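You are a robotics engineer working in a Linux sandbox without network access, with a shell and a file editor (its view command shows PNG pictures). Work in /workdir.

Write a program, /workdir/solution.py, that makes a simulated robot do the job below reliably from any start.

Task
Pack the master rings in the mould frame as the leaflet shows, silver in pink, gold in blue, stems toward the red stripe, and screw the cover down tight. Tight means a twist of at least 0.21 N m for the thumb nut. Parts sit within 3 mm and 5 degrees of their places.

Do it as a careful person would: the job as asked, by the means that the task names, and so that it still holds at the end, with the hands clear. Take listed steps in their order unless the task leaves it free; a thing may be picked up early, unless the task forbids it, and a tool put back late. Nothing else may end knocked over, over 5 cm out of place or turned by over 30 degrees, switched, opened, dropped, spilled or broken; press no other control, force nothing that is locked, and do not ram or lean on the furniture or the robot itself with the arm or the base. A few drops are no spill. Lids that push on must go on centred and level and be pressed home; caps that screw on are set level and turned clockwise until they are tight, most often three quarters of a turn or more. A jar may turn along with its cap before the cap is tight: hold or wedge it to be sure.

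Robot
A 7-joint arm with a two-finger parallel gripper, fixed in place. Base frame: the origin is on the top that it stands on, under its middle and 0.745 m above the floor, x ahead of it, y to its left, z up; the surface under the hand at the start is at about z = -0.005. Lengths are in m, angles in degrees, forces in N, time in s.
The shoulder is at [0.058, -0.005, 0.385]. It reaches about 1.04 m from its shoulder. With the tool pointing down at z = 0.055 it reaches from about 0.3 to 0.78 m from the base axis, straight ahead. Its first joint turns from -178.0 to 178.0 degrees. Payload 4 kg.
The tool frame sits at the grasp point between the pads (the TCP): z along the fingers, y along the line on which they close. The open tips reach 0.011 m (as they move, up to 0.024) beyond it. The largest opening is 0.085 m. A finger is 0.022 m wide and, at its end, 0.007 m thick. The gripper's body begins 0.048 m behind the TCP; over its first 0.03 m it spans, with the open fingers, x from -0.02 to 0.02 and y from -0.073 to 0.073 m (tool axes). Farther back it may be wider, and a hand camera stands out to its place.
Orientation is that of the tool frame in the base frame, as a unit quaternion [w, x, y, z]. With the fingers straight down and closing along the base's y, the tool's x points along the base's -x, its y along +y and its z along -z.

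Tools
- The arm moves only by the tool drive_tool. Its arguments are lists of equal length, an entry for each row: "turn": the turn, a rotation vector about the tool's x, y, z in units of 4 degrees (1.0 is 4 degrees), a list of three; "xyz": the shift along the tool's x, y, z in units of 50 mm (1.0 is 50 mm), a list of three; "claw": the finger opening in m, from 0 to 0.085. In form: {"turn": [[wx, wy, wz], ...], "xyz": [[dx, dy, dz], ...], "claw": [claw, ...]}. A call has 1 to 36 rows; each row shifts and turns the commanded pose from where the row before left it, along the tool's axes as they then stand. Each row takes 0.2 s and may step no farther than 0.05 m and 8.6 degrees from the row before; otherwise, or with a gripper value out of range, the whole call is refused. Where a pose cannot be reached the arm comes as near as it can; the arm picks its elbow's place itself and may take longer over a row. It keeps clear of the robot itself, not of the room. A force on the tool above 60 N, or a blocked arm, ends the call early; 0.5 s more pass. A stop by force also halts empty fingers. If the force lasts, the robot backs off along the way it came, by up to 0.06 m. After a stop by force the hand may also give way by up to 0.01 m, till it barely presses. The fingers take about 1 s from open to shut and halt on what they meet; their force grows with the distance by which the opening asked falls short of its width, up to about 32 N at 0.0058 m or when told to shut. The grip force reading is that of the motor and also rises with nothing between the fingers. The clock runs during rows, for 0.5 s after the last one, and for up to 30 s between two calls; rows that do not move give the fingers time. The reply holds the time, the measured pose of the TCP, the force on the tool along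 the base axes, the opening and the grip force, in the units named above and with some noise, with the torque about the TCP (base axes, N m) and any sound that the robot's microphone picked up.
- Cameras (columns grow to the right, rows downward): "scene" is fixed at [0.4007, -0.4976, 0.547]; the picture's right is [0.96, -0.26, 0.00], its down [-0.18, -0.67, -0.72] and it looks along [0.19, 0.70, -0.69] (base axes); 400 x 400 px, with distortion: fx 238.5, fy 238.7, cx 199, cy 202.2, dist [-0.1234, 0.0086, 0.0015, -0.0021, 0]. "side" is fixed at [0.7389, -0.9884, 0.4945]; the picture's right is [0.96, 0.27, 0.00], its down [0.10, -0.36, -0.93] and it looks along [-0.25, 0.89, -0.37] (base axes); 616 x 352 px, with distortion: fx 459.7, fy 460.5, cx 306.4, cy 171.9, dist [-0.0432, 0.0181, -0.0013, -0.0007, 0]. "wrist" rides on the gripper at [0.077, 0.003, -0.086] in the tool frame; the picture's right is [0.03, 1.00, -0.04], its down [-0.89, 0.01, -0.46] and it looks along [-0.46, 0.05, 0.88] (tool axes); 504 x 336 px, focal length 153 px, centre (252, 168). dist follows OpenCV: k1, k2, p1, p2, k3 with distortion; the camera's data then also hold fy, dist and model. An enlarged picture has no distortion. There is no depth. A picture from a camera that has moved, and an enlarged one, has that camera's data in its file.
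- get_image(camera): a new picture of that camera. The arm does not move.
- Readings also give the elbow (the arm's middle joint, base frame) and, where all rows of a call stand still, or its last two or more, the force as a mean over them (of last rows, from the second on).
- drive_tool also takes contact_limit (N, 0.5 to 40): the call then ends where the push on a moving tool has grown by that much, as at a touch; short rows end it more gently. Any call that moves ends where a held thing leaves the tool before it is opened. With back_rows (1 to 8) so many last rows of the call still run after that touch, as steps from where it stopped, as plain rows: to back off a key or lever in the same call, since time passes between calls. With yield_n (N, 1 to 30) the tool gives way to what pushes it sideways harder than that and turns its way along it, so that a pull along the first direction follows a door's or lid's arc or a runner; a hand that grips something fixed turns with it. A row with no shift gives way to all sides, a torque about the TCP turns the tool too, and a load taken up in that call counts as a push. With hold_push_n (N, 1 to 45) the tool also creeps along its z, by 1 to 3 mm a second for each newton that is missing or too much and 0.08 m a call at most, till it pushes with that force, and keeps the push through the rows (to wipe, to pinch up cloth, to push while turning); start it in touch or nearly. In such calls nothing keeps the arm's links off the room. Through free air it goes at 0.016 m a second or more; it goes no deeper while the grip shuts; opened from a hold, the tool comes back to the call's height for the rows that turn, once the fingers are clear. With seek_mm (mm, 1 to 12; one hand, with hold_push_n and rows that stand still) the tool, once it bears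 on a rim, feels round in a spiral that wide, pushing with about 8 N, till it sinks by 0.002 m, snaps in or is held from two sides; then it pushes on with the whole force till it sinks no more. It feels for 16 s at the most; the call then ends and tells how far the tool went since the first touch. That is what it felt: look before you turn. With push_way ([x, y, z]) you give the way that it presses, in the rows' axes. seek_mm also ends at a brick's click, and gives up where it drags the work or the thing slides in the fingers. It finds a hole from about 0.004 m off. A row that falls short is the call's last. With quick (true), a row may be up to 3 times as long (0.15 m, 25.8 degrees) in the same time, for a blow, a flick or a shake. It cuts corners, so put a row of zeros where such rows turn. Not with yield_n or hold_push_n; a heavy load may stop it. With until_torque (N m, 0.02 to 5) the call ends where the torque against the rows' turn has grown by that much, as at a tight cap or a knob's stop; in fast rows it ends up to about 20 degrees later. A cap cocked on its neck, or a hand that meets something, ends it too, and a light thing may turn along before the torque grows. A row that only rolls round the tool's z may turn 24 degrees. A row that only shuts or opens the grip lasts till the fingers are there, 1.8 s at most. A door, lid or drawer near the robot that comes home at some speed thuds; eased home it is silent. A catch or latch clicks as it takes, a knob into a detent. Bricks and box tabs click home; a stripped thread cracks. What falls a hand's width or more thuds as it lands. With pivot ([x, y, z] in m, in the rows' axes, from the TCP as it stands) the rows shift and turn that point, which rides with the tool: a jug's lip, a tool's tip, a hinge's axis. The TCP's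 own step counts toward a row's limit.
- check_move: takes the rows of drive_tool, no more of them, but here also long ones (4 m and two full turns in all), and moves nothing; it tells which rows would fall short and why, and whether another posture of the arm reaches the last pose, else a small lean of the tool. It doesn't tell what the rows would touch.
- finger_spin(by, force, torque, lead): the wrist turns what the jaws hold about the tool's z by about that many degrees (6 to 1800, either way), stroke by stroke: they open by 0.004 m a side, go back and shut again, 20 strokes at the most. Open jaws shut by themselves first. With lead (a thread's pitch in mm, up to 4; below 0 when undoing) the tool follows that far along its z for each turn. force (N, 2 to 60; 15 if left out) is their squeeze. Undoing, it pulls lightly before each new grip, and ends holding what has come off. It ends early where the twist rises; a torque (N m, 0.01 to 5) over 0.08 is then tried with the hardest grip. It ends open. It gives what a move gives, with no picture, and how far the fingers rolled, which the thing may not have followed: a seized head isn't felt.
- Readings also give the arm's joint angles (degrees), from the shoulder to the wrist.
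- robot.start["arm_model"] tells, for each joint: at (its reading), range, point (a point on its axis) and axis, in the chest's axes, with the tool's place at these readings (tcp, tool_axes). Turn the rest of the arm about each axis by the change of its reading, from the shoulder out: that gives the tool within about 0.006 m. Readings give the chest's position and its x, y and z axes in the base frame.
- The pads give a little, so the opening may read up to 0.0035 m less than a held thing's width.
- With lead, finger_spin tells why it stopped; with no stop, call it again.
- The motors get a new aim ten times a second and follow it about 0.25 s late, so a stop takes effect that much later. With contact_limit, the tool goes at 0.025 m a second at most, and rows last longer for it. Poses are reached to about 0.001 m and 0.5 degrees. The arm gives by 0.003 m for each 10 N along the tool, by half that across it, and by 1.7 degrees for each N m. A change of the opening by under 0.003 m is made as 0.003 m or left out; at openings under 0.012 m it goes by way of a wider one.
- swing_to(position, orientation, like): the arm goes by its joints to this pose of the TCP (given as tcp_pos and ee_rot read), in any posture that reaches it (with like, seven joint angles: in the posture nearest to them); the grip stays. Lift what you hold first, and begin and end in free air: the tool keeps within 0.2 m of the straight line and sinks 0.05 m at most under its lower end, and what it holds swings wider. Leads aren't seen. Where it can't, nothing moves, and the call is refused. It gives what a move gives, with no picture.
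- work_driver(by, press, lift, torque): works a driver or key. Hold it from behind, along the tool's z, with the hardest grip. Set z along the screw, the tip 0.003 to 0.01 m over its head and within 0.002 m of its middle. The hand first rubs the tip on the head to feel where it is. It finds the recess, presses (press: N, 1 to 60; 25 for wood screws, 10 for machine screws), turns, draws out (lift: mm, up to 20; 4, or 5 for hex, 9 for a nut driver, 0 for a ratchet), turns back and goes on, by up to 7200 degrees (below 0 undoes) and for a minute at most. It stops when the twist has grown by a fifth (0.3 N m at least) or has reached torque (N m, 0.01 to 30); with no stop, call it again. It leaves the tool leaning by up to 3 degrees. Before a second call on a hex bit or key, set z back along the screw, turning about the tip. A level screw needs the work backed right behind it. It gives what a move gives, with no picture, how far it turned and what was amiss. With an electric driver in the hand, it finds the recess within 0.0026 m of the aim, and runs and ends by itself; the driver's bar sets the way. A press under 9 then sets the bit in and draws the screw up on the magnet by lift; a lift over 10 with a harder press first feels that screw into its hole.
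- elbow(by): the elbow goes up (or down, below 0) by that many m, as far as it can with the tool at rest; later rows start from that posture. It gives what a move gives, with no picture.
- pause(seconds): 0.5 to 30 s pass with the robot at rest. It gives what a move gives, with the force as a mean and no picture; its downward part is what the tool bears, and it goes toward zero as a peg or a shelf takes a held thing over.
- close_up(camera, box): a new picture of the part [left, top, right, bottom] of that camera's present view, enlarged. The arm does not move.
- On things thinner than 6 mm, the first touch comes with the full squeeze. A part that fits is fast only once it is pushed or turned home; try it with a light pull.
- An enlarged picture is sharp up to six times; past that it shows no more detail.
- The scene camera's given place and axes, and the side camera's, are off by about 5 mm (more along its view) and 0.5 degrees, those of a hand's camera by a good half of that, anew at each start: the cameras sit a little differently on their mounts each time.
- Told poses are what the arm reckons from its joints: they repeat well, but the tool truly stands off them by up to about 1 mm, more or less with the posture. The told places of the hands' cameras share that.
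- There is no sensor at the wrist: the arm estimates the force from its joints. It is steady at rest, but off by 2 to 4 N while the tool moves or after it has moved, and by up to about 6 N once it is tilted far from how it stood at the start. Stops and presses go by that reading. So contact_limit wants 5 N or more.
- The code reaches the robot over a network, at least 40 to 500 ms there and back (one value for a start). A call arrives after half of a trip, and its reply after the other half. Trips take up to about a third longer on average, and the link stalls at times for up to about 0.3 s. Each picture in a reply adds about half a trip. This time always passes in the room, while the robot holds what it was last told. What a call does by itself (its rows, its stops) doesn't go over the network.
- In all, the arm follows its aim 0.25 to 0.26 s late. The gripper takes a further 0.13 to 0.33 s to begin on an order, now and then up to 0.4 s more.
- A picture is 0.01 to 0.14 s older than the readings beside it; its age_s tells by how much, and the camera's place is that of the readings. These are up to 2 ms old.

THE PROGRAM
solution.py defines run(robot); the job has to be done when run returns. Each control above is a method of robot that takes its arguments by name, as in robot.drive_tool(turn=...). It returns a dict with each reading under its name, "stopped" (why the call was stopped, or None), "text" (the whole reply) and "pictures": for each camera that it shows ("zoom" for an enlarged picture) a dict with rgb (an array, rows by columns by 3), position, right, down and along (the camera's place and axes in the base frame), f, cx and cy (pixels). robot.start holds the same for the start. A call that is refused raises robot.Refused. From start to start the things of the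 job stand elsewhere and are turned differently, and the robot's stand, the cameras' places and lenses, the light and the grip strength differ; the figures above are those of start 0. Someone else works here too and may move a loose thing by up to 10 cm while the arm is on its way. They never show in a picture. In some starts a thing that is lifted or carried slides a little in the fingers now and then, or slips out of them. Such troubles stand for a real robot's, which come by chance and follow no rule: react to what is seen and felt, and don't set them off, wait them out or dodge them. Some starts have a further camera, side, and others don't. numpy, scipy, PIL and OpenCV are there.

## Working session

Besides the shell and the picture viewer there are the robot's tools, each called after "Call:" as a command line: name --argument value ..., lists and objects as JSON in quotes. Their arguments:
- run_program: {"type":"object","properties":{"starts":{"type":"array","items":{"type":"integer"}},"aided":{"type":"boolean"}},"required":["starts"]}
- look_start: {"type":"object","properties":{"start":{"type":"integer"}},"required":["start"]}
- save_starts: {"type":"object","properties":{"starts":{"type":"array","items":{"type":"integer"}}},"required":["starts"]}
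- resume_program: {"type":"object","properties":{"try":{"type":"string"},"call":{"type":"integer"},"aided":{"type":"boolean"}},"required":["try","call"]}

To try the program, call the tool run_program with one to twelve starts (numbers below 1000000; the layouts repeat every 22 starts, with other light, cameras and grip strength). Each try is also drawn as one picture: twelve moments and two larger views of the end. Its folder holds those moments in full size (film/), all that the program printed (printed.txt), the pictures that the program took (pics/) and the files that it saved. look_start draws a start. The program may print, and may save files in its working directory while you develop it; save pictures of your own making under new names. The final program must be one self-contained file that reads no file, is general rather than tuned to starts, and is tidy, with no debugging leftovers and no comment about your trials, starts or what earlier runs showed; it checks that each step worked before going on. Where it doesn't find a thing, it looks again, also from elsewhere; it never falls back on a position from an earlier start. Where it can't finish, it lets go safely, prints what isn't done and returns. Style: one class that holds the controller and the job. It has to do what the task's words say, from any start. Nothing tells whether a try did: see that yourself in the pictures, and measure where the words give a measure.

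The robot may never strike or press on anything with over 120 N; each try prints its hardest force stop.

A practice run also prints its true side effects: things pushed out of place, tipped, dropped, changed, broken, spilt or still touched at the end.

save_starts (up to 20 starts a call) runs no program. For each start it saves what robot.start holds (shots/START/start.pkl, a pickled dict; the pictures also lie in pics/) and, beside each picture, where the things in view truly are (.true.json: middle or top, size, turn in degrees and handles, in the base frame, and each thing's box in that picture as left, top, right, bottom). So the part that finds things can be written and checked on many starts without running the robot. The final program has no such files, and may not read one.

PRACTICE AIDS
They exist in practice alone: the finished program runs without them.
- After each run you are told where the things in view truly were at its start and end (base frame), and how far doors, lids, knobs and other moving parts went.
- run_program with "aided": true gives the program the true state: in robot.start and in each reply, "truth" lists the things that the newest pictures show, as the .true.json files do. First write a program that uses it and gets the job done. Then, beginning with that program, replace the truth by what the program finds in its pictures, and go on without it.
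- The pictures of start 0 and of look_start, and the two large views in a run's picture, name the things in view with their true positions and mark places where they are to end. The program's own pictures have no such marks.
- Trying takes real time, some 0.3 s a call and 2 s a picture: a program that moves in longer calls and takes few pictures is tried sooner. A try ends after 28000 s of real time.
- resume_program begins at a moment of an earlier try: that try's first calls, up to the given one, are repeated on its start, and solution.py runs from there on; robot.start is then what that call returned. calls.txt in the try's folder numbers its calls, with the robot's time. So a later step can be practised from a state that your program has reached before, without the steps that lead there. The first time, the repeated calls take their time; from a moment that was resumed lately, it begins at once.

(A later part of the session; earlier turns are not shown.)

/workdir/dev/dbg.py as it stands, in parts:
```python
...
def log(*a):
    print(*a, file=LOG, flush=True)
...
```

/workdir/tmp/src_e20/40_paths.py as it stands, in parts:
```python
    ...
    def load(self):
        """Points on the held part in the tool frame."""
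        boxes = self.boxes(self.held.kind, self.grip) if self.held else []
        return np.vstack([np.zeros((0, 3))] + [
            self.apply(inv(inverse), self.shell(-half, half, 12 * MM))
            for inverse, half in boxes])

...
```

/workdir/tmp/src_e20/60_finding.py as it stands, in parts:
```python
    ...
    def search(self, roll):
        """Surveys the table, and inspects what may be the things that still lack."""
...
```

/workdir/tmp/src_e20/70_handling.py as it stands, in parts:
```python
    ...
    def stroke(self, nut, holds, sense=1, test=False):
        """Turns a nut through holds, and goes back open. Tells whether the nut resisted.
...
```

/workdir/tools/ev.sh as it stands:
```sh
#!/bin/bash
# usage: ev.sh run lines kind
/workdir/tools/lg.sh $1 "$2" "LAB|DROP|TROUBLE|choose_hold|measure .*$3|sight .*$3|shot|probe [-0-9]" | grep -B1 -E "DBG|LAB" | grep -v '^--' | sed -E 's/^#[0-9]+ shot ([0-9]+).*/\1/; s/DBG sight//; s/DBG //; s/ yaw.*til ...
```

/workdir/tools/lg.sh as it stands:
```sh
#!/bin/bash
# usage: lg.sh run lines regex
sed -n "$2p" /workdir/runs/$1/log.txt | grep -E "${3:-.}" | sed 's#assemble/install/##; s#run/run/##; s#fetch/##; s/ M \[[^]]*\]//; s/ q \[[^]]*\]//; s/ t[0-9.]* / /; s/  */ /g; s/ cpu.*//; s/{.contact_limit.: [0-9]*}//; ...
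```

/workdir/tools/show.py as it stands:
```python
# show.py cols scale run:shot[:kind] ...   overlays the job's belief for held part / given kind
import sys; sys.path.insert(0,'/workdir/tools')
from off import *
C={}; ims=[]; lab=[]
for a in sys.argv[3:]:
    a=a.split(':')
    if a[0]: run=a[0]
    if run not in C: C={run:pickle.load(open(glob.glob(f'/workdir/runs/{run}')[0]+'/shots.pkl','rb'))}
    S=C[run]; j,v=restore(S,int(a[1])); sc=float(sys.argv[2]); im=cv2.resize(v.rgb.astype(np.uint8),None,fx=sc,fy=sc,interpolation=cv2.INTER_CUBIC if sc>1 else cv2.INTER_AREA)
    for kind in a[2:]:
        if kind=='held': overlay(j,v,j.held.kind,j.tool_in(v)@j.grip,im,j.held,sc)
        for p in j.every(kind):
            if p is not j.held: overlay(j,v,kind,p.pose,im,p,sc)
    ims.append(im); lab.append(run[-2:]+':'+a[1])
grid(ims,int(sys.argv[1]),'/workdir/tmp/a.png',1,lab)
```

Call:
run_program --starts '[104,105,106,107,93,94]' --aided true

```text
start 104: the program ran to its end; ended at 2920 s after 1893 calls; force stops 0; side effects: none; picture: runs/066_start104/film.png
truly, at the start (base frame, m): mould clamp base middle [0.364, -0.134, 0.019], turned 119.0 degrees; double mould frame middle [0.208, 0.09, 0.0], turned -40.0 degrees; cover plate middle [0.512, -0.417, 0.004], turned 53.0 degrees; guide pin middle [0.582, -0.253, 0.015], turned -82.0 degrees; rubber bed middle [0.365, 0.343, -0.003], turned -131.0 degrees; master ring middle [0.506, -0.038, 0.014], turned 7.0 degrees; rubber pad middle [0.384, 0.219, 0.006], turned -43.0 degrees; guide pin middle [0.605, -0.285, 0.015], turned 118.0 degrees; rubber bed middle [0.648, -0.134, -0.003], turned 47.0 degrees; master ring middle [0.572, -0.029, 0.014], turned 15.0 degrees; rubber pad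 middle [0.825, -0.228, 0.006], turned -59.0 degrees; thumb nut middle [0.822, -0.35, -0.002], turned 95.0 degrees; thumb nut middle [0.67, -0.161, 0.01], turned -114.0 degrees; pin block middle [0.619, -0.306, -0.001], turned -55.0 degrees; ring rest middle [0.536, -0.019, 0.003], turned 7.0 degrees; leaflet middle [0.656, 0.14, 0.119], turned -43.0 degrees
truly, at the end (base frame, m): mould clamp base middle [0.365, -0.134, 0.019], turned 119.0 degrees; double mould frame middle [0.364, -0.134, 0.014], turned 118.0 degrees; cover plate middle [0.364, -0.134, 0.037], turned -62.0 degrees; guide pin middle [0.331, -0.152, 0.017], turned -92.0 degrees; rubber bed middle [0.379, -0.162, 0.011], turned 118.0 degrees; master ring middle [0.381, -0.161, 0.013], turned 118.0 degrees; rubber pad middle [0.379, -0.162, 0.02], turned 118.0 degrees; guide pin middle [0.397, -0.116, 0.017], turned 102.0 degrees; rubber bed middle [0.349, -0.106, 0.011], turned 118.0 degrees; master ring middle [0.35, -0.105, 0.013], turned 119.0 degrees; rubber pad middle [0.349, -0.106, 0.02], turned 118.0 degrees; thumb nut middle [0.891, -0.479, 0.005], turned 128.0 degrees; thumb nut middle [0.366, 0.344, -0.002], turned -105.0 degrees; scrap tray middle [0.842, -0.559, 0.003], turned -101.0 degrees; pin block middle [0.619, -0.306, -0.001], turned -55.0 degrees; snuffer cap middle [0.916, -0.754, 0.083], turned 9.0 degrees
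Not done: the tumbled nut cannot be reached; not in place: nut, nut.
real 2646 cpu 904 MB 584

start 105: the program ran to its end; ended at 2927 s after 1877 calls; force stops 0; side effects: none; picture: runs/066_start105/film.png
truly, at the start (base frame, m): mould clamp base middle [0.497, 0.109, 0.021], turned -176.0 degrees; double mould frame middle [0.322, 0.311, 0.003], turned 24.0 degrees; cover plate middle [0.779, 0.083, 0.007], turned -125.0 degrees; guide pin middle [0.628, 0.329, 0.017], turned 39.0 degrees; rubber bed middle [0.142, 0.496, 0.0], turned -43.0 degrees; master ring middle [0.48, 0.386, 0.018], turned -36.0 degrees; rubber pad middle [0.145, 0.34, 0.008], turned -37.0 degrees; guide pin middle [0.665, 0.314, 0.017], turned 101.0 degrees; rubber bed middle [-0.014, 0.49, 0.0], turned -24.0 degrees; master ring middle [0.531, 0.352, 0.018], turned -32.0 degrees; rubber pad middle [0.886, 0.301, 0.008], turned 12.0 degrees; thumb nut middle [0.755, 0.419, 0.001], turned 53.0 degrees; thumb nut middle [0.65, 0.108, 0.001], turned -101.0 degrees; leaflet middle [0.516, 0.551, 0.122], turned -1.0 degrees; ring rest middle [0.513, 0.38, 0.006], turned -32.0 degrees; wooden block middle [0.145, 0.34, -0.001], turned -37.0 degrees
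truly, at the end (base frame, m): mould clamp base middle [0.497, 0.109, 0.021], turned -176.0 degrees; double mould frame middle [0.497, 0.109, 0.017], turned 4.0 degrees; cover plate middle [0.498, 0.109, 0.04], turned -176.0 degrees; guide pin middle [0.5, 0.072, 0.019], turned 34.0 degrees; rubber bed middle [0.53, 0.112, 0.013], turned -176.0 degrees; master ring middle [0.53, 0.114, 0.016], turned -175.0 degrees; rubber pad middle [0.53, 0.111, 0.023], turned 4.0 degrees; guide pin middle [0.494, 0.147, 0.019], turned 124.0 degrees; rubber bed middle [0.466, 0.107, 0.013], turned -176.0 degrees; master ring middle [0.466, 0.109, 0.016], turned -176.0 degrees; rubber pad middle [0.466, 0.107, 0.023], turned 4.0 degrees; thumb nut middle [0.755, 0.419, 0.001], turned 53.0 degrees; thumb nut middle [0.615, 0.369, 0.009], turned 161.0 degrees; ring rest middle [0.514, 0.381, 0.006], turned -32.0 degrees; pin block middle [0.703, 0.312, 0.002], turned -24.0 degrees; leaflet middle [0.516, 0.552, 0.122], turned -1.0 degrees
Not done: the fingers do not get round the tumbled nut; not in place: nut, nut.
real 2320 cpu 597 MB 584

start 106: the program ran to its end; ended at 4088 s after 2214 calls; force stops 0; side effects: none; picture: runs/066_start106/film.png
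truly, at the start (base frame, m): mould clamp base middle [0.339, -0.202, 0.021], turned -15.0 degrees; double mould frame middle [0.24, 0.015, 0.004], turned -63.0 degrees; cover plate middle [0.393, -0.43, 0.007], turned -74.0 degrees; guide pin middle [0.612, -0.134, 0.017], turned 62.0 degrees; rubber bed middle [0.439, 0.002, 0.0], turned -39.0 degrees; master ring middle [0.668, -0.258, 0.018], turned 118.0 degrees; rubber pad middle [0.381, 0.149, 0.011], turned -19.0 degrees; guide pin middle [0.575, -0.124, 0.017], turned -113.0 degrees; rubber bed middle [0.312, 0.244, 0.0], turned -103.0 degrees; master ring middle [0.693, -0.314, 0.018], turned 114.0 degrees; rubber pad middle [0.595, -0.356, 0.011], turned -75.0 degrees; thumb nut middle [0.681, -0.478, 0.002], turned -23.0 degrees; thumb nut middle [0.725, -0.239, 0.002], turned -55.0 degrees; wooden block middle [0.595, -0.356, 0.001], turned -75.0 degrees; ring rest middle [0.667, -0.292, 0.007], turned 114.0 degrees; pin block middle [0.552, -0.118, 0.002], turned 165.0 degrees
truly, at the end (base frame, m): mould clamp base middle [0.339, -0.201, 0.021], turned -16.0 degrees; double mould frame middle [0.339, -0.201, 0.017], turned 164.0 degrees; cover plate middle [0.338, -0.201, 0.039], turned -16.0 degrees; guide pin middle [0.329, -0.235, 0.019], turned 154.0 degrees; rubber bed middle [0.31, -0.192, 0.014], turned -16.0 degrees; master ring middle [0.31, -0.195, 0.016], turned -16.0 degrees; rubber pad middle [0.309, -0.192, 0.022], turned -16.0 degrees; guide pin middle [0.348, -0.166, 0.019], turned 113.0 degrees; rubber bed middle [0.368, -0.209, 0.014], turned -16.0 degrees; master ring middle [0.367, -0.211, 0.016], turned -16.0 degrees; rubber pad middle [0.368, -0.209, 0.022], turned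 -16.0 degrees; thumb nut middle [0.268, -0.181, 0.038], turned -39.0 degrees; thumb nut middle [0.409, -0.221, 0.038], turned -120.0 degrees; wooden block middle [0.38, 0.149, 0.001], turned -19.0 degrees; pin block middle [0.552, -0.118, 0.002], turned 165.0 degrees; wooden block middle [0.595, -0.356, 0.001], turned -75.0 degrees
Not done: the nut does not sit in its place; not in place: nut.
real 3514 cpu 336 MB 576

start 107: the program ran to its end; ended at 6211 s after 3325 calls; force stops 2, the hardest at 76 N; side effects: none; picture: runs/066_start107/film.png
truly, at the start (base frame, m): mould clamp base middle [0.46, 0.192, 0.022], turned -137.0 degrees; double mould frame middle [0.231, 0.175, 0.004], turned 27.0 degrees; cover plate middle [0.696, 0.257, 0.008], turned 19.0 degrees; guide pin middle [0.551, 0.466, 0.019], turned -169.0 degrees; rubber bed middle [0.108, 0.62, 0.001], turned -118.0 degrees; master ring middle [0.374, 0.42, 0.018], turned -8.0 degrees; rubber pad middle [0.11, 0.444, 0.011], turned -27.0 degrees; guide pin middle [0.59, 0.461, 0.019], turned 144.0 degrees; rubber bed middle [0.269, 0.319, 0.001], turned -19.0 degrees; master ring middle [0.435, 0.411, 0.018], turned -5.0 degrees; rubber pad middle [0.832, 0.449, 0.011], turned -17.0 degrees; thumb nut middle [0.503, 0.394, 0.002], turned 39.0 degrees; thumb nut middle [0.746, 0.486, 0.002], turned -77.0 degrees; leaflet middle [0.416, 0.614, 0.134], turned 4.0 degrees; ring rest middle [0.406, 0.43, 0.007], turned -8.0 degrees; wooden block middle [0.11, 0.444, 0.001], turned -27.0 degrees
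truly, at the end (base frame, m): mould clamp base middle [0.46, 0.192, 0.022], turned -137.0 degrees; double mould frame middle [0.459, 0.192, 0.018], turned 43.0 degrees; cover plate middle [0.696, 0.257, 0.008], turned 19.0 degrees; guide pin middle [0.485, 0.164, 0.02], turned -77.0 degrees; rubber bed middle [0.483, 0.213, 0.015], turned -137.0 degrees; master ring middle [0.481, 0.215, 0.017], turned -137.0 degrees; rubber pad middle [0.11, 0.444, 0.011], turned -27.0 degrees; guide pin middle [0.435, 0.219, 0.02], turned -75.0 degrees; rubber bed middle [0.436, 0.17, 0.015], turned -137.0 degrees; master ring middle [0.436, 0.402, 0.007], turned -9.0 degrees; rubber pad middle [0.832, 0.449, 0.011], turned -17.0 degrees; thumb nut middle [0.503, 0.394, 0.002], turned 39.0 degrees; thumb nut middle [0.746, 0.486, 0.002], turned -77.0 degrees; talc jar middle [-0.012, 0.569, 0.042], turned -18.0 degrees; wooden block middle [0.11, 0.444, 0.001], turned -27.0 degrees; leaflet middle [0.412, 0.622, 0.134], turned 5.0 degrees
Not done: the ring is not where it was; not in place: gold ring, pink pad, blue pad, cover, nut, nut.
real 5553 cpu 2444 MB 1114

start 93: the program ran to its end; ended at 3023 s after 1860 calls; force stops 0; side effects: none; picture: runs/066_start93/film.png
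truly, at the start (base frame, m): mould clamp base middle [0.334, -0.14, 0.024], turned -156.0 degrees; double mould frame middle [0.503, -0.396, 0.007], turned 78.0 degrees; cover plate middle [0.222, 0.093, 0.01], turned 111.0 degrees; guide pin middle [0.542, -0.203, 0.02], turned -129.0 degrees; rubber bed middle [0.148, 0.298, 0.003], turned -154.0 degrees; master ring middle [0.408, 0.024, 0.02], turned -27.0 degrees; rubber pad middle [0.365, 0.217, 0.012], turned -81.0 degrees; guide pin middle [0.561, -0.235, 0.02], turned 63.0 degrees; rubber bed middle [0.307, 0.301, 0.003], turned 133.0 degrees; master ring middle [0.457, -0.001, 0.02], turned -37.0 degrees; rubber pad middle [0.721, -0.375, 0.012], turned -67.0 degrees; thumb nut middle [0.63, -0.439, 0.005], turned -180.0 degrees; thumb nut middle [0.739, -0.228, 0.005], turned -82.0 degrees; pin block middle [0.573, -0.255, 0.005], turned -60.0 degrees; ring rest middle [0.44, 0.024, 0.009], turned -27.0 degrees
truly, at the end (base frame, m): mould clamp base middle [0.226, -0.182, 0.024], turned 47.0 degrees; double mould frame middle [0.226, -0.182, 0.02], turned -133.0 degrees; cover plate middle [0.226, -0.183, 0.041], turned -133.0 degrees; guide pin middle [0.2, -0.158, 0.022], turned 47.0 degrees; rubber bed middle [0.205, -0.205, 0.016], turned 47.0 degrees; master ring middle [0.207, -0.205, 0.019], turned 49.0 degrees; rubber pad middle [0.204, -0.204, 0.025], turned 47.0 degrees; guide pin middle [0.252, -0.207, 0.022], turned -103.0 degrees; rubber bed middle [0.246, -0.159, 0.016], turned 47.0 degrees; master ring middle [0.248, -0.16, 0.019], turned 48.0 degrees; rubber pad middle [0.246, -0.16, 0.025], turned -133.0 degrees; thumb nut middle [0.276, -0.129, 0.04], turned 62.0 degrees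; thumb nut middle [0.176, -0.235, 0.04], turned -22.0 degrees
The mould is packed, and both nuts are tight.
real 2969 cpu 234 MB 519

start 94: the program ran to its end; ended at 1387 s after 973 calls; force stops 0; side effects: none; picture: runs/066_start94/film.png
truly, at the start (base frame, m): mould clamp base middle [0.39, -0.104, 0.024], turned -152.0 degrees; double mould frame middle [0.293, 0.023, 0.006], turned -140.0 degrees; cover plate middle [0.537, -0.342, 0.01], turned -118.0 degrees; guide pin middle [0.504, 0.047, 0.02], turned 137.0 degrees; rubber bed middle [0.47, 0.434, 0.003], turned -102.0 degrees; master ring middle [0.59, -0.183, 0.019], turned 153.0 degrees; rubber pad middle [0.297, 0.218, 0.013], turned -50.0 degrees; guide pin middle [0.477, 0.073, 0.02], turned 47.0 degrees; rubber bed middle [0.3, 0.402, 0.003], turned -163.0 degrees; master ring middle [0.647, -0.213, 0.019], turned 153.0 degrees; rubber pad middle [0.777, -0.126, 0.013], turned -21.0 degrees; thumb nut middle [0.837, -0.216, 0.004], turned -86.0 degrees; thumb nut middle [0.774, -0.071, 0.004], turned 70.0 degrees; ring rest middle [0.612, -0.211, 0.009], turned 153.0 degrees; pin block middle [0.461, 0.089, 0.005], turned 136.0 degrees; leaflet middle [0.639, 0.171, 0.133], turned -49.0 degrees
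truly, at the end (base frame, m): mould clamp base middle [0.358, 0.024, 0.033], turned -123.0 degrees; double mould frame middle [0.237, 0.068, 0.006], turned -141.0 degrees; cover plate middle [0.537, -0.342, 0.01], turned -118.0 degrees; guide pin middle [0.504, 0.047, 0.02], turned 137.0 degrees; rubber bed middle [0.47, 0.434, 0.003], turned -102.0 degrees; master ring middle [0.59, -0.183, 0.019], turned 153.0 degrees; rubber pad middle [0.297, 0.218, 0.013], turned -50.0 degrees; guide pin middle [0.389, 0.007, 0.001], turned 127.0 degrees; rubber bed middle [0.3, 0.402, 0.003], turned -163.0 degrees; master ring middle [0.647, -0.213, 0.019], turned 153.0 degrees; rubber pad middle [0.777, -0.126, 0.013], turned -21.0 degrees; thumb nut middle [0.837, -0.216, 0.004], turned -86.0 degrees; thumb nut middle [0.774, -0.071, 0.004], turned 70.0 degrees; scrap tray middle [0.813, -0.512, 0.011], turned -16.0 degrees; snuffer cap middle [0.932, -0.644, 0.09], turned -68.0 degrees; wind guard middle [0.932, -0.644, 0.069], turned -68.0 degrees
Not done: the pin slipped out of the fingers; not in place: pin, pin, frame, pink bed, blue bed, silver ring, gold ring, pink pad, blue pad, cover, nut, nut.
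real 988 cpu 227 MB 530
```

```bash
cd /workdir; cat > tools/tr.sh <<'EOF'
#!/bin/bash
for d in /workdir/runs/$1_start*; do echo == $(basename $d); grep -nE "TROUBLE|DROP" $d/log.txt | sed -E 's#run/run/assemble/install/##; s/DBG (TROUBLE the |TROUBLE |)//; s/ out of the fingers//; s/ turn \[.*//; s#/(move/)?follow/note##; s#/note##; s#fetch/##' | cut -c1-110 | awk -F: '{k=$0; sub(/^[0-9]+:/,"",k); if(k==p){printf " +%s",$1}else{printf "\n%s",$0}; p=k}END{print ""}'; done
EOF
chmod +x tools/tr.sh; tools/tr.sh 066
```

```text
== 066_start104

334:pin slipped place/close_in/face/try_travel
396:DROP pin height 243
400:pin slipped place/close_in/face/try_travel
645:DROP frame height 196
649:frame slipped place/close_in/face/try_travel
781:bed slipped place/close_in/try_travel
865:DROP nut height 46
869:nut slipped fetch/set_aside/settle
916:bed slipped pick/lift
973:bed slipped place/close_in/face/try_travel/swing
1076:bed slipped set_aside/travel/try_travel/swing
1255:DROP ring height 81
1259:ring slipped place/close_in/face/try_travel
1482:DROP pad height 220
1486:pad slipped place/close_in/try_travel
1720:DROP cover height 107
1724:cover slipped place/settle
1792:DROP nut height 268
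1796:nut slipped place/close_in/face/try_travel
2128:tumbled nut cannot be reached choose_hold +2161 +2194 +2227 +2269 +2298 +2331 +2364 +2393 +2429 +2458
== 066_start105

521:bed slipped place/settle
576:DROP bed height 109
580:bed slipped place/close_in/face/try_travel
751:bed slipped place/close_in/face/try_travel/swing
804:DROP bed height 66
808:bed slipped set_aside/travel/try_travel
917:bed slipped pick/lift
1067:DROP ring height 55
1071:ring slipped place/settle
1477:nut slipped place/close_in/face/try_travel
1700:DROP nut height 47
1704:nut slipped set_aside/settle
1806:nut slipped set_aside/travel/try_travel/swing
2080:fingers do not get round the tumbled nut pick +2123 +2167 +2214 +2260 +2310 +2358 +2402 +2453
== 066_start106

352:DROP pin height 142
356:pin slipped place/close_in/try_travel
545:DROP frame height 96
549:frame slipped place/settle
624:DROP bed height 245
628:bed slipped place/close_in/try_travel
986:DROP bed height 145
990:bed slipped place/close_in/face/try_travel/swing
1404:DROP cover height 142
1408:cover slipped place/close_in/face/try_travel
1734:DROP nut height 129
1738:nut slipped place/close_in/try_travel
1851:nut has moved pick/close_in
2005:nut is not where it was tighten/straddle/close_in +2066 +2123 +2180 +2237 +2294 +2345 +2415 +2472
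2777:nut does not sit in its place confirm
== 066_start107

341:DROP pin height 90
345:pin slipped place/close_in/face/try_travel
414:DROP pin height 104
418:pin slipped place/close_in/face/try_travel/swing
564:DROP pin height 66
568:pin slipped place/settle
812:DROP bed height 65
816:bed slipped place/settle
976:DROP ring height 81
980:ring slipped place/close_in/face/try_travel
1109:standing ring is not where it was pick/close_in +1595 +2248
2337:hand did not arrive (it fell short) pick/close_in/try_travel/arrive
2414:hand did not arrive (stopped in row 10: the force on the tool passed its limit at 76 N (the readings are 
2465:hand did not arrive (it fell short) pick/close_in/try_travel/arrive
3089:hand did not arrive (the force on the tool passed its limit at 70 N (the readings are from after the stop
3160:hand did not arrive (it fell short) pick/close_in/try_travel/arrive
3286:ring is not where it was pick/close_in
== 066_start93

402:DROP pin height 139
406:pin slipped place/close_in/try_travel
521:DROP frame height 61
525:frame slipped place/close_in/face/try_travel
698:DROP bed height 64
702:bed slipped place/close_in/face/try_travel
832:DROP ring height 80
836:ring slipped place/close_in/face/try_travel
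990:DROP ring height 65
994:ring slipped place/settle
1066:DROP pad height 148
1070:pad slipped place/close_in/try_travel
1194:DROP pad height 184
1198:pad slipped place/close_in/face/try_travel
1354:cover is not where it was pick/close_in
1823:nut does not sit in its place confirm
== 066_start94

334:DROP pin height 87
338:pin slipped place/close_in/face/try_travel
427:DROP pin height 227
431:pin slipped place/close_in/try_travel
546:pin slipped place/close_in/inspect/face/try_travel
680:pin slipped place/close_in/face/try_travel/swing +835
```

```bash
cd /workdir; cat > tools/track.py <<'EOF'
# track.py run name [mm]: when did a thing move
import sys,pickle,numpy as np
S=pickle.load(open(f'/workdir/runs/{sys.argv[1]}/shots.pkl','rb')); known=[]; tol=float(sys.argv[3]) if len(sys.argv)>3 else 3
for k,s in enumerate(S):
    for t in s['truth']:
        if sys.argv[2] in t['name']:
            c=np.array(t['centre'])*1e3
            if not any(np.linalg.norm(c-o[0])<tol and abs(t['tilt']-o[2])<5 and ('base' not in t['name'] or abs(t['yaw']-o[1])<3) for o in known):
                known.append((c,t['yaw'],t['tilt'])); print(f"shot {k} #{s['n']}",s['who'].replace('assemble/install/','')[:40],np.round(c),t['yaw'],t['tilt'])
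EOF
python tools/track.py 066_start93 base; python tools/track.py 066_start94 base;  python tools/track.py 066_start94 "guide pin"
```

```text
shot 0 #8 assemble/take_stock/search/survey/sweep/ [ 334. -140.   24.] -156.0 0
shot 238 #1438 confirm/inspect/sight/look [ 226. -182.   24.] 47.0 0
shot 0 #8 assemble/take_stock/search/survey/sweep/ [ 390. -104.   24.] -152.0 0
shot 125 #435 place/check_grip/look [ 392. -103.   41.] -152.0 13
shot 126 #440 place/close_in/sight/look [323. -94.  76.] 168.0 43
shot 127 #442 place/close_in/inspect/sight/look [ 282. -170.   67.] 155.0 33
shot 128 #450 find_again/inspect/sight/look [350. -50.  27.] -145.0 3
shot 152 #540 place/check_grip/look [354. -46.  45.] -143.0 16
shot 153 #549 find_again/inspect/sight/look [376. -20.  27.] -143.0 3
shot 180 #654 place/check_grip/look [379. -16.  43.] -145.0 14
shot 181 #660 find_again/inspect/sight/look [358.  24.  33.] -123.0 6
shot 0 #8 assemble/take_stock/search/survey/sweep/ [504.  47.  20.] 137.0 0
shot 0 #8 assemble/take_stock/search/survey/sweep/ [477.  73.  20.] 47.0 0
shot 94 #286 place/check_grip/look [477.  74.  55.] 47.0 0
shot 95 #296 find_again/inspect/sight/look [528.  98.   1.] 9.0 90
shot 106 #344 place/check_grip/look [529.  98.  36.] 11.0 90
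shot 107 #350 place/close_in/sight/look [442. 207. 251.] -34.0 180
shot 108 #366 find_again/inspect/sight/look [362.  -6.   1.] 30.0 90
shot 128 #450 find_again/inspect/sight/look [366.  -4.   1.] -150.0 90
shot 153 #549 find_again/inspect/sight/look [355.  14.   1.] 126.0 90
shot 181 #660 find_again/inspect/sight/look [389.   7.   1.] 127.0 90
```

```bash
cd /workdir; export OMP_NUM_THREADS=1; tools/ev.sh 066_start94 431,546 pin | head -20; grep -n "^#143[0-9] \|^#142[0-9] " runs/066_start93/log.txt | head -1; tools/lg.sh 066_start93 '1600,1800' 'DBG stroke' | awk '{printf "%s/%s/%s ",$5,$6,$8}'; python tools/show.py 3 1 066_start94:108 :120 :122 :123 :124 :125
```

```text
TROUBLE the pin slipped out of the fingers place/close_in/try_travel/follow/note
   none: 110 111
112 pin None r0.050 [377. -78.4 48. ] 30.0 [1. 1.]
113 pin None r0.020 [379.5 -62. 40.6] 29.4 [1. 0.1]
measure pin [373.8 -72.4 7.3] 31.8 True TRUE [24.9 57.2 -7.9] tilt 90/19
   none: 114 115
116 pin None r0.050 [377.9 -79.6 57. ] 31.4 [1. 1.]
   none: 117 118 119 120
121 pin None r0.050 [451.2 -72.7 63.7] 30.0 [1. 0.82]
122 pin None r0.020 [457.9 -72.1 63.7] 30.0 [1. 0.91]
measure pin [454.7 -69.8 48.8] 30.0 True TRUE [-48.4 101.6 -29.2] tilt 90/0
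choose_hold pin tilt 0 direct True side (0, 0)
123 pin None r0.015 [454.6 -70.1 49.8] 30.0 [ 1. nan]
124 pin None r0.015 [455.4 -69.6 50.4] 30.0 [ 1. nan]
measure pin [454.6 -70.1 49. ] 30.0 True TRUE [-48.2 101.8 -29.4] tilt 90/0
127TROUBLE the pin slipped out of the fingers place/close_in/inspect/face/try_travel/move/follow/note
1799:#1420 t2331.6 assemble/install/tighten/stroke/twists 1  [ 268.2 -168.4   61.7] q [-32  45  10 141  55  -9  52] F [1.5, -0.1, -0.7] M [0.1, 0.43, 0.07] gap 0.0 31.5 
False/False/0.00 True/False/0.00 False/True/0.00 True/False/0.00 False/False/0.00 True/False/0.00 False/False/0.00 True/True/0.00 False/False/0.00 True/False/0.00 False/False/0.00 True/False/0.00 False/False/0.00 True/False/0.00 False/False/0.00 
```

View /workdir/tmp/a.png

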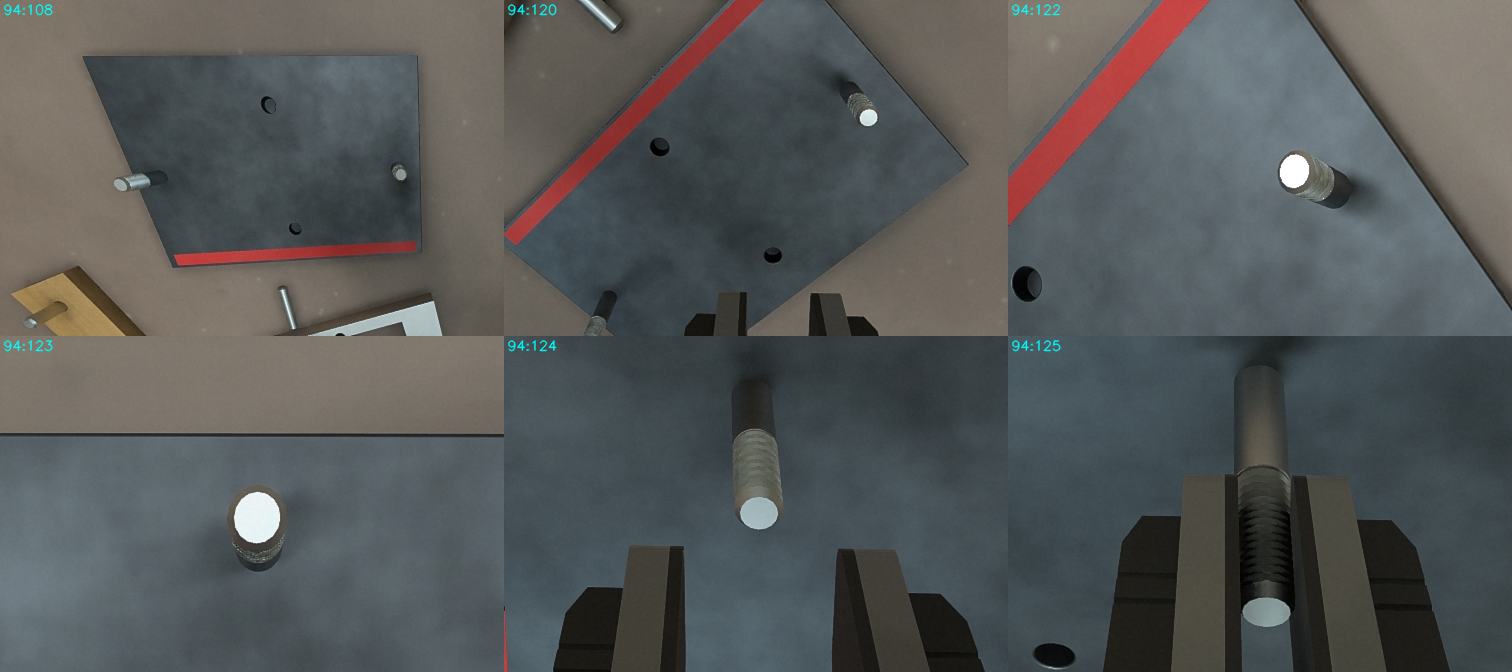

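```bash
cd /workdir; cat > tools/tw.py <<'EOF'
import sys,re
for run in sys.argv[1:]:
    print('==',run); cur=[]; n=0
    for l in open(f'/workdir/runs/{run}/log.txt'):
        m=re.search(r'stroke(/twists)? (\d+) (\{.until[^}]*\})? *\[([^]]*)\].* F \[([^]]*)\] M \[([^]]*)\] gap ([\d.]+) ([\d.]+) ?(.*)',l)
        if m and (m[1] or m[3]):
            mz=float(m[6].split(',')[2]); cur.append(f'{mz*100:.0f}' if m[1] else f"[{m[9][8:18]} {mz:.2f} g{m[7]}]"); last=m
        if 'DBG stroke' in l:
            w=l.split()
            if w[4]=='True' or w[5]=='True' or float(w[7])<.1: print(f'({n})'*(n>0),' '.join(cur),w[5][0],w[7],('F'+last[5]+' g'+last[7])*(w[4]=='True'),end='\n' if w[4]=='True' else ' | '); n=0
            else: n+=1
            cur=[]
        if 'DBG confirm nut' in l or ('TROUBLE' in l and 'nut' in l): print(l[4:60].strip())
EOF
python tools/tw.py 066_start93 | head -50;  python tools/tw.py 060_start98 063_start91
```

```text
== 066_start93
(10) [ 0.06 g27.3] F 0.00  |  4 11 17 14 10 2 6 7 8 7 -2 -5 15 10 15 15 6 1 F 0.00 F-12.2, 2.9, 9.1 g28.3
 [ -0.12 g27.3] F 0.00  |  13 8 2 9 16 2 -2 -3 5 1 4 7 13 17 9 3 -9 5 F 0.00 F-5.1, -9.2, 2.1 g27.6
 [in row 19: 0.01 g0.0] T 0.00  |  -50 -3 -10 -5 -2 -3 1 -2 -1 5 1 -7 -4 -4 -11 -6 -8 -12 F 0.00 F0.3, -0.4, -2.1 g0.0
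 [ 0.21 g0.0] F 0.00  |  12 6 9 -3 -2 0 -4 3 -1 8 6 3 1 9 -1 -2 -8 2 F 0.00 F2.1, 1.2, -0.9 g0.0
 [ 0.02 g0.0] F 0.00  |  3 -7 -7 -12 -11 -11 -8 -3 -3 4 12 14 14 22 13 7 13 9 T 0.00 F2.1, -0.1, -1.4 g0.0
 [ 0.00 g0.0] F 0.00  |  10 -6 12 10 6 12 6 9 10 10 6 2 2 -2 -2 6 6 12 F 0.00 F0.9, 0.4, -0.5 g0.0
 [ 0.02 g0.0] F 0.00  |  0 -2 0 5 3 5 17 14 9 2 3 -2 6 6 4 3 5 -1 F 0.00 F0.5, 1.2, -2.0 g0.0
 [ 0.01 g0.0] F 0.00  |  -1 -4 6 8 17 9 10 1 -5 3 -3 4 1 3 3 4 -3 -4 F 0.00 F0.9, -1.8, -1.5 g0.0
 [ 0.04 g0.0] F 0.00  |  7 12 8 18 7 10 14 10 7 8 8 3 4 14 -5 3 -4 -5 F 0.00 F0.3, 0.2, -1.3 g0.0
TROUBLE the nut does not sit in its place run/run/assemb
 [in row 14: 0.08 g27.6] T 0.00  |  -5 -2 -5 -2 3 -14 4 20 11 10 6 7 14 38 47 38 34 25 T 0.00 F4.8, -1.0, 2.7 g28.3
 [in row 7:  -0.01 g28.1] T 0.00  |  6 1 0 1 6 1 41 42 35 35 28 9 23 32 41 50 49 45 T 0.00 F4.9, 0.1, -1.8 g28.1
confirm nut [0. 0. 0.] TRUE [-0.4  0.2  0.2] yaw 0.0 til
(10) [in row 33: -0.06 g28.1] T 0.00  |  -6 -13 -9 -9 -8 -8 -3 7 -2 18 42 31 28 25 28 22 15 13 T 0.00 F1.7, -4.0, -0.4 g28.1
 [in row 2:  0.02 g27.6] T 0.00  |  0 5 -6 3 8 4 34 28 12 24 44 53 49 38 41 34 24 16 T 0.00 F2.4, -2.7, -3.3 g28.1
confirm nut [0. 0. 0.] TRUE [0.6 0.9 0.2] yaw 0.0 tilt 0
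== 060_start98
(8) [in row 25: 0.04 g27.4] T 0.19  |  19 8 16 21 -5 2 38 50 16 22 35 46 39 35 35 39 58 61 T 0.03 F-4.5, 0.0, -2.6 g27.4
 [in row 3:  -0.02 g26.6] T 0.00  |  -4 24 32 23 17 33 54 71 60 40 43 33 33 30 33 22 35 44 T 0.00 F-6.6, 1.4, -4.1 g27.4
confirm nut [0. 0. 0.] TRUE [ 0.4 -1.2  0.3] yaw 0.0 til
(1) [in row 7:  0.36 g27.8] T 6.63  |  15 12 7 7 14 12 24 18 18 16 22 19 17 29 19 30 11 7 F 6.46 F6.3, 9.0, 6.5 g27.8
(7) [in row 19: 0.02 g27.4] T 0.00  |  -4 1 14 14 29 21 19 10 9 12 14 25 18 17 8 20 27 20 F 0.00 F9.8, -7.0, -0.4 g26.6
 [ 0.14 g28.1] F 0.00  |  16 17 14 27 26 18 6 16 20 17 7 9 12 20 13 15 28 17 F 0.00 F-10.2, -3.3, 7.7 g27.8
 [ -0.09 g26.6] F 0.00  |  33 16 21 16 20 17 18 11 21 31 26 28 23 15 10 22 18 25 F 0.00 F-5.1, -1.5, -3.8 g26.6
 [ 0.16 g26.6] F 0.00  |  -10 -1 18 15 -4 3 13 7 19 16 10 26 21 19 14 24 44 28 T 0.00 F-16.9, -1.3, 8.3 g26.6
 [in row 22: 0.17 g27.8] T 0.00  |  1 12 27 24 15 8 9 15 33 43 29 48 48 21 17 24 13 37 T 0.00 F-6.1, -4.2, -2.0 g27.8
TROUBLE the nut does not sit in its place run/run/assemb
 [ 0.27 g27.8] F 0.00  |  9 13 0 -7 -5 10 33 23 29 25 36 46 44 51 49 49 29 32 T 0.00 F11.7, 0.0, -0.2 g27.8
 [in row 2:  0.22 g27.4] T 0.00  |  8 36 25 11 11 4 32 21 17 18 35 46 58 63 62 44 40 30 T 0.00 F8.5, 1.4, -1.0 g28.1
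confirm nut [0. 0. 0.] TRUE [-0.5 -0.7  0.3] yaw 0.0 til
== 063_start91
(10) [ 0.03 g28.7] F 0.06  |  -7 1 -6 1 -2 0 8 5 -12 -2 -8 10 -2 -5 1 2 23 -2 T 0.00 F6.1, 2.8, -2.0 g28.7
 [ 0.11 g28.1] F 0.00  |  -6 2 4 -4 -9 -2 1 2 -4 3 -4 8 10 8 -7 -2 5 7 F 0.00 F-5.1, -10.2, -0.9 g28.7
 [ 0.08 g28.7] F 0.00  |  -4 -11 -12 0 6 -2 0 2 -12 -1 0 0 -4 4 7 2 8 19 T 0.00 F15.4, -5.0, 11.7 g28.7
 [ 0.02 g28.1] F 0.00  |  15 5 -3 2 1 -6 -3 -6 3 -4 -17 -12 -11 -2 -9 5 4 -5 F 0.00 F-4.9, -9.9, -0.4 g28.1
 [in row 15: -0.10 g28.1] T 0.00  |  5 3 -5 -5 -2 1 31 35 33 36 28 49 47 30 31 25 36 25 T 0.00 F-5.3, 1.1, -1.5 g28.7
 [in row 2:  -0.18 g28.4] T 0.00  |  0 -2 4 3 -7 0 15 4 13 15 39 39 40 31 32 18 15 1 T 0.00 F-3.8, 4.0, -4.5 g28.7
confirm nut [0. 0. 0.] TRUE [-0.3 -0.   0.4] yaw 0.0 til
(6) [in row 31: -0.03 g28.7] T 0.00  |  -4 -7 -1 2 1 1 19 32 18 9 17 20 43 43 40 49 56 44 T 0.00 F-4.8, -2.2, -5.9 g28.7
 [in row 4:  0.02 g28.4] T 0.00  |  -7 -1 -11 7 6 7 45 33 25 29 22 22 0 14 37 39 46 49 T 0.00 F-5.2, -3.8, 1.1 g28.7
confirm nut [0. 0. 0.] TRUE [-1.  -0.1  0.4] yaw 0.0 til
```

```bash
cd /workdir; cat > tools/tw2.py <<'EOF'
import sys,re,glob,numpy as np
for d in sorted(sum((glob.glob(f'/workdir/runs/{r}_start*') for r in sys.argv[1:]),[])):
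    out=[]; cur=[]; rel=None; grip=None; end=None
    for l in open(d+'/log.txt'):
        m=re.search(r'stroke(/twists|/set_claw)? (\d+) (\{.until[^}]*\})? *\[([^]]*)\].* F \[([^]]*)\] M \[([^]]*)\] gap ([\d.]+) ([\d.]+) ?(.*)',l)
        if m:
            mz=float(m[6].split(',')[2])*100
            if m[1]=='/twists': cur.append(mz)
            elif m[1]: 
                if float(m[8])>5: grip=mz
                else: rel=mz
            elif m[3]: end=mz
        if 'DBG stroke' in l:
            if cur: out.append(f"{np.mean(cur[8:])-np.mean(cur[:6]):.0f}/{cur[-1]-rel:.0f}"+'*'*(l.split()[5]=='True'))
            cur=[]
        if 'DBG confirm nut' in l or ('TROUBLE' in l and 'nut does not sit' in l): out.append('|')
    if out: print(d.split('/')[-1].replace('_start',':'),*out[:16])
EOF
python tools/tw2.py 031 051 060 063; tools/lg.sh 066_start94 '520,545' 'lift|try_travel' | head -8
```

```text
031:45 24/3* 21/-6* | 18/17* 17/29* |
031:46 14/25* 15/21* | 29/24* 15/16* |
031:47 16/2* 6/6* | 19/13* 24/13* |
031:48 12/25* 7/23* | 18/21* 21/29* |
031:52 26/41* 16/42* | 25/36* 9/28* |
031:53 26/39* 20/14* |
051:66 27/41* 18/34* | 21/12* 33/25* |
051:71 28/37* 26/29* | 20/37* 33/36* |
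051:72 4/7 26/11* 17/17* | 9/6* 14/2* |
051:73 33/28* 28/34* | -12/4 25/15* 28/25* |
060:100 27/40* 20/35* | 30/47* 14/10* |
060:101 20/48* 26/67* | 27/0* 35/21* |
060:89 23/12* 21/22* | 14/26* 4/25* |
060:90 10/-2 19/8* 15/6* | 18/26* 14/24* |
060:98 28/31* 16/34* | 8/-8 4/1 -4/4 1/1 19/5* 17/15* | 36/19* 25/24* |
063:102 15/12* 19/5* | 13/16* 12/20* | 18/16* 13/28* |
063:91 3/5* 5/3 6/6* -7/3 34/19* 25/10* | 35/40* 28/51* |
063:92 28/-19* 29/20* | 31/45* 25/31* |
063:96 16/24* 28/25* | 12/6* 6/5* |
063:97 18/48* 19/33* | 22/33* 20/53* |
#426 pick/close_in/try_travel 4 [454.3 -69.5 96. ] F [-2.1, -1.4, -0.3] gap 19.1 0.0 
#434 pick/lift 5 [451.1 -72. 94.8] F [-3.1, -1.9, -13.2] gap 7.1 36.9 
#436 place/close_in/face/try_travel 3 [489. -50.4 126.1] F [-3.0, -0.1, -12.3] gap 7.1 36.4 
#437 place/close_in/face/try_travel/swing 0 [ 358.5 -101.7 162.6] F [0.4, -3.4, -11.4] gap 7.1 36.3 
#438 place/close_in/face/try_travel/swing/rest 0 {'seconds': 0.5} [ 358.5 -101.6 162.6] F [0.4, -3.4, -11.4] gap 7.1 36.4 
#439 place/close_in/face/try_travel 2 [ 355.3 -100. 161. ] F [1.8, -2.9, -8.8] gap 7.1 36.6 
#441 place/close_in/inspect/face/try_travel 4 [ 319.2 -189.2 143.9] F [2.2, 2.1, -13.7] gap 7.1 36.6 
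#443 place/close_in/inspect/face/try_travel 7 [381.3 -5. 147.8] F [1.0, -0.8, -1.6] gap 0.0 28.3 row 7: the held thing left the tool
```

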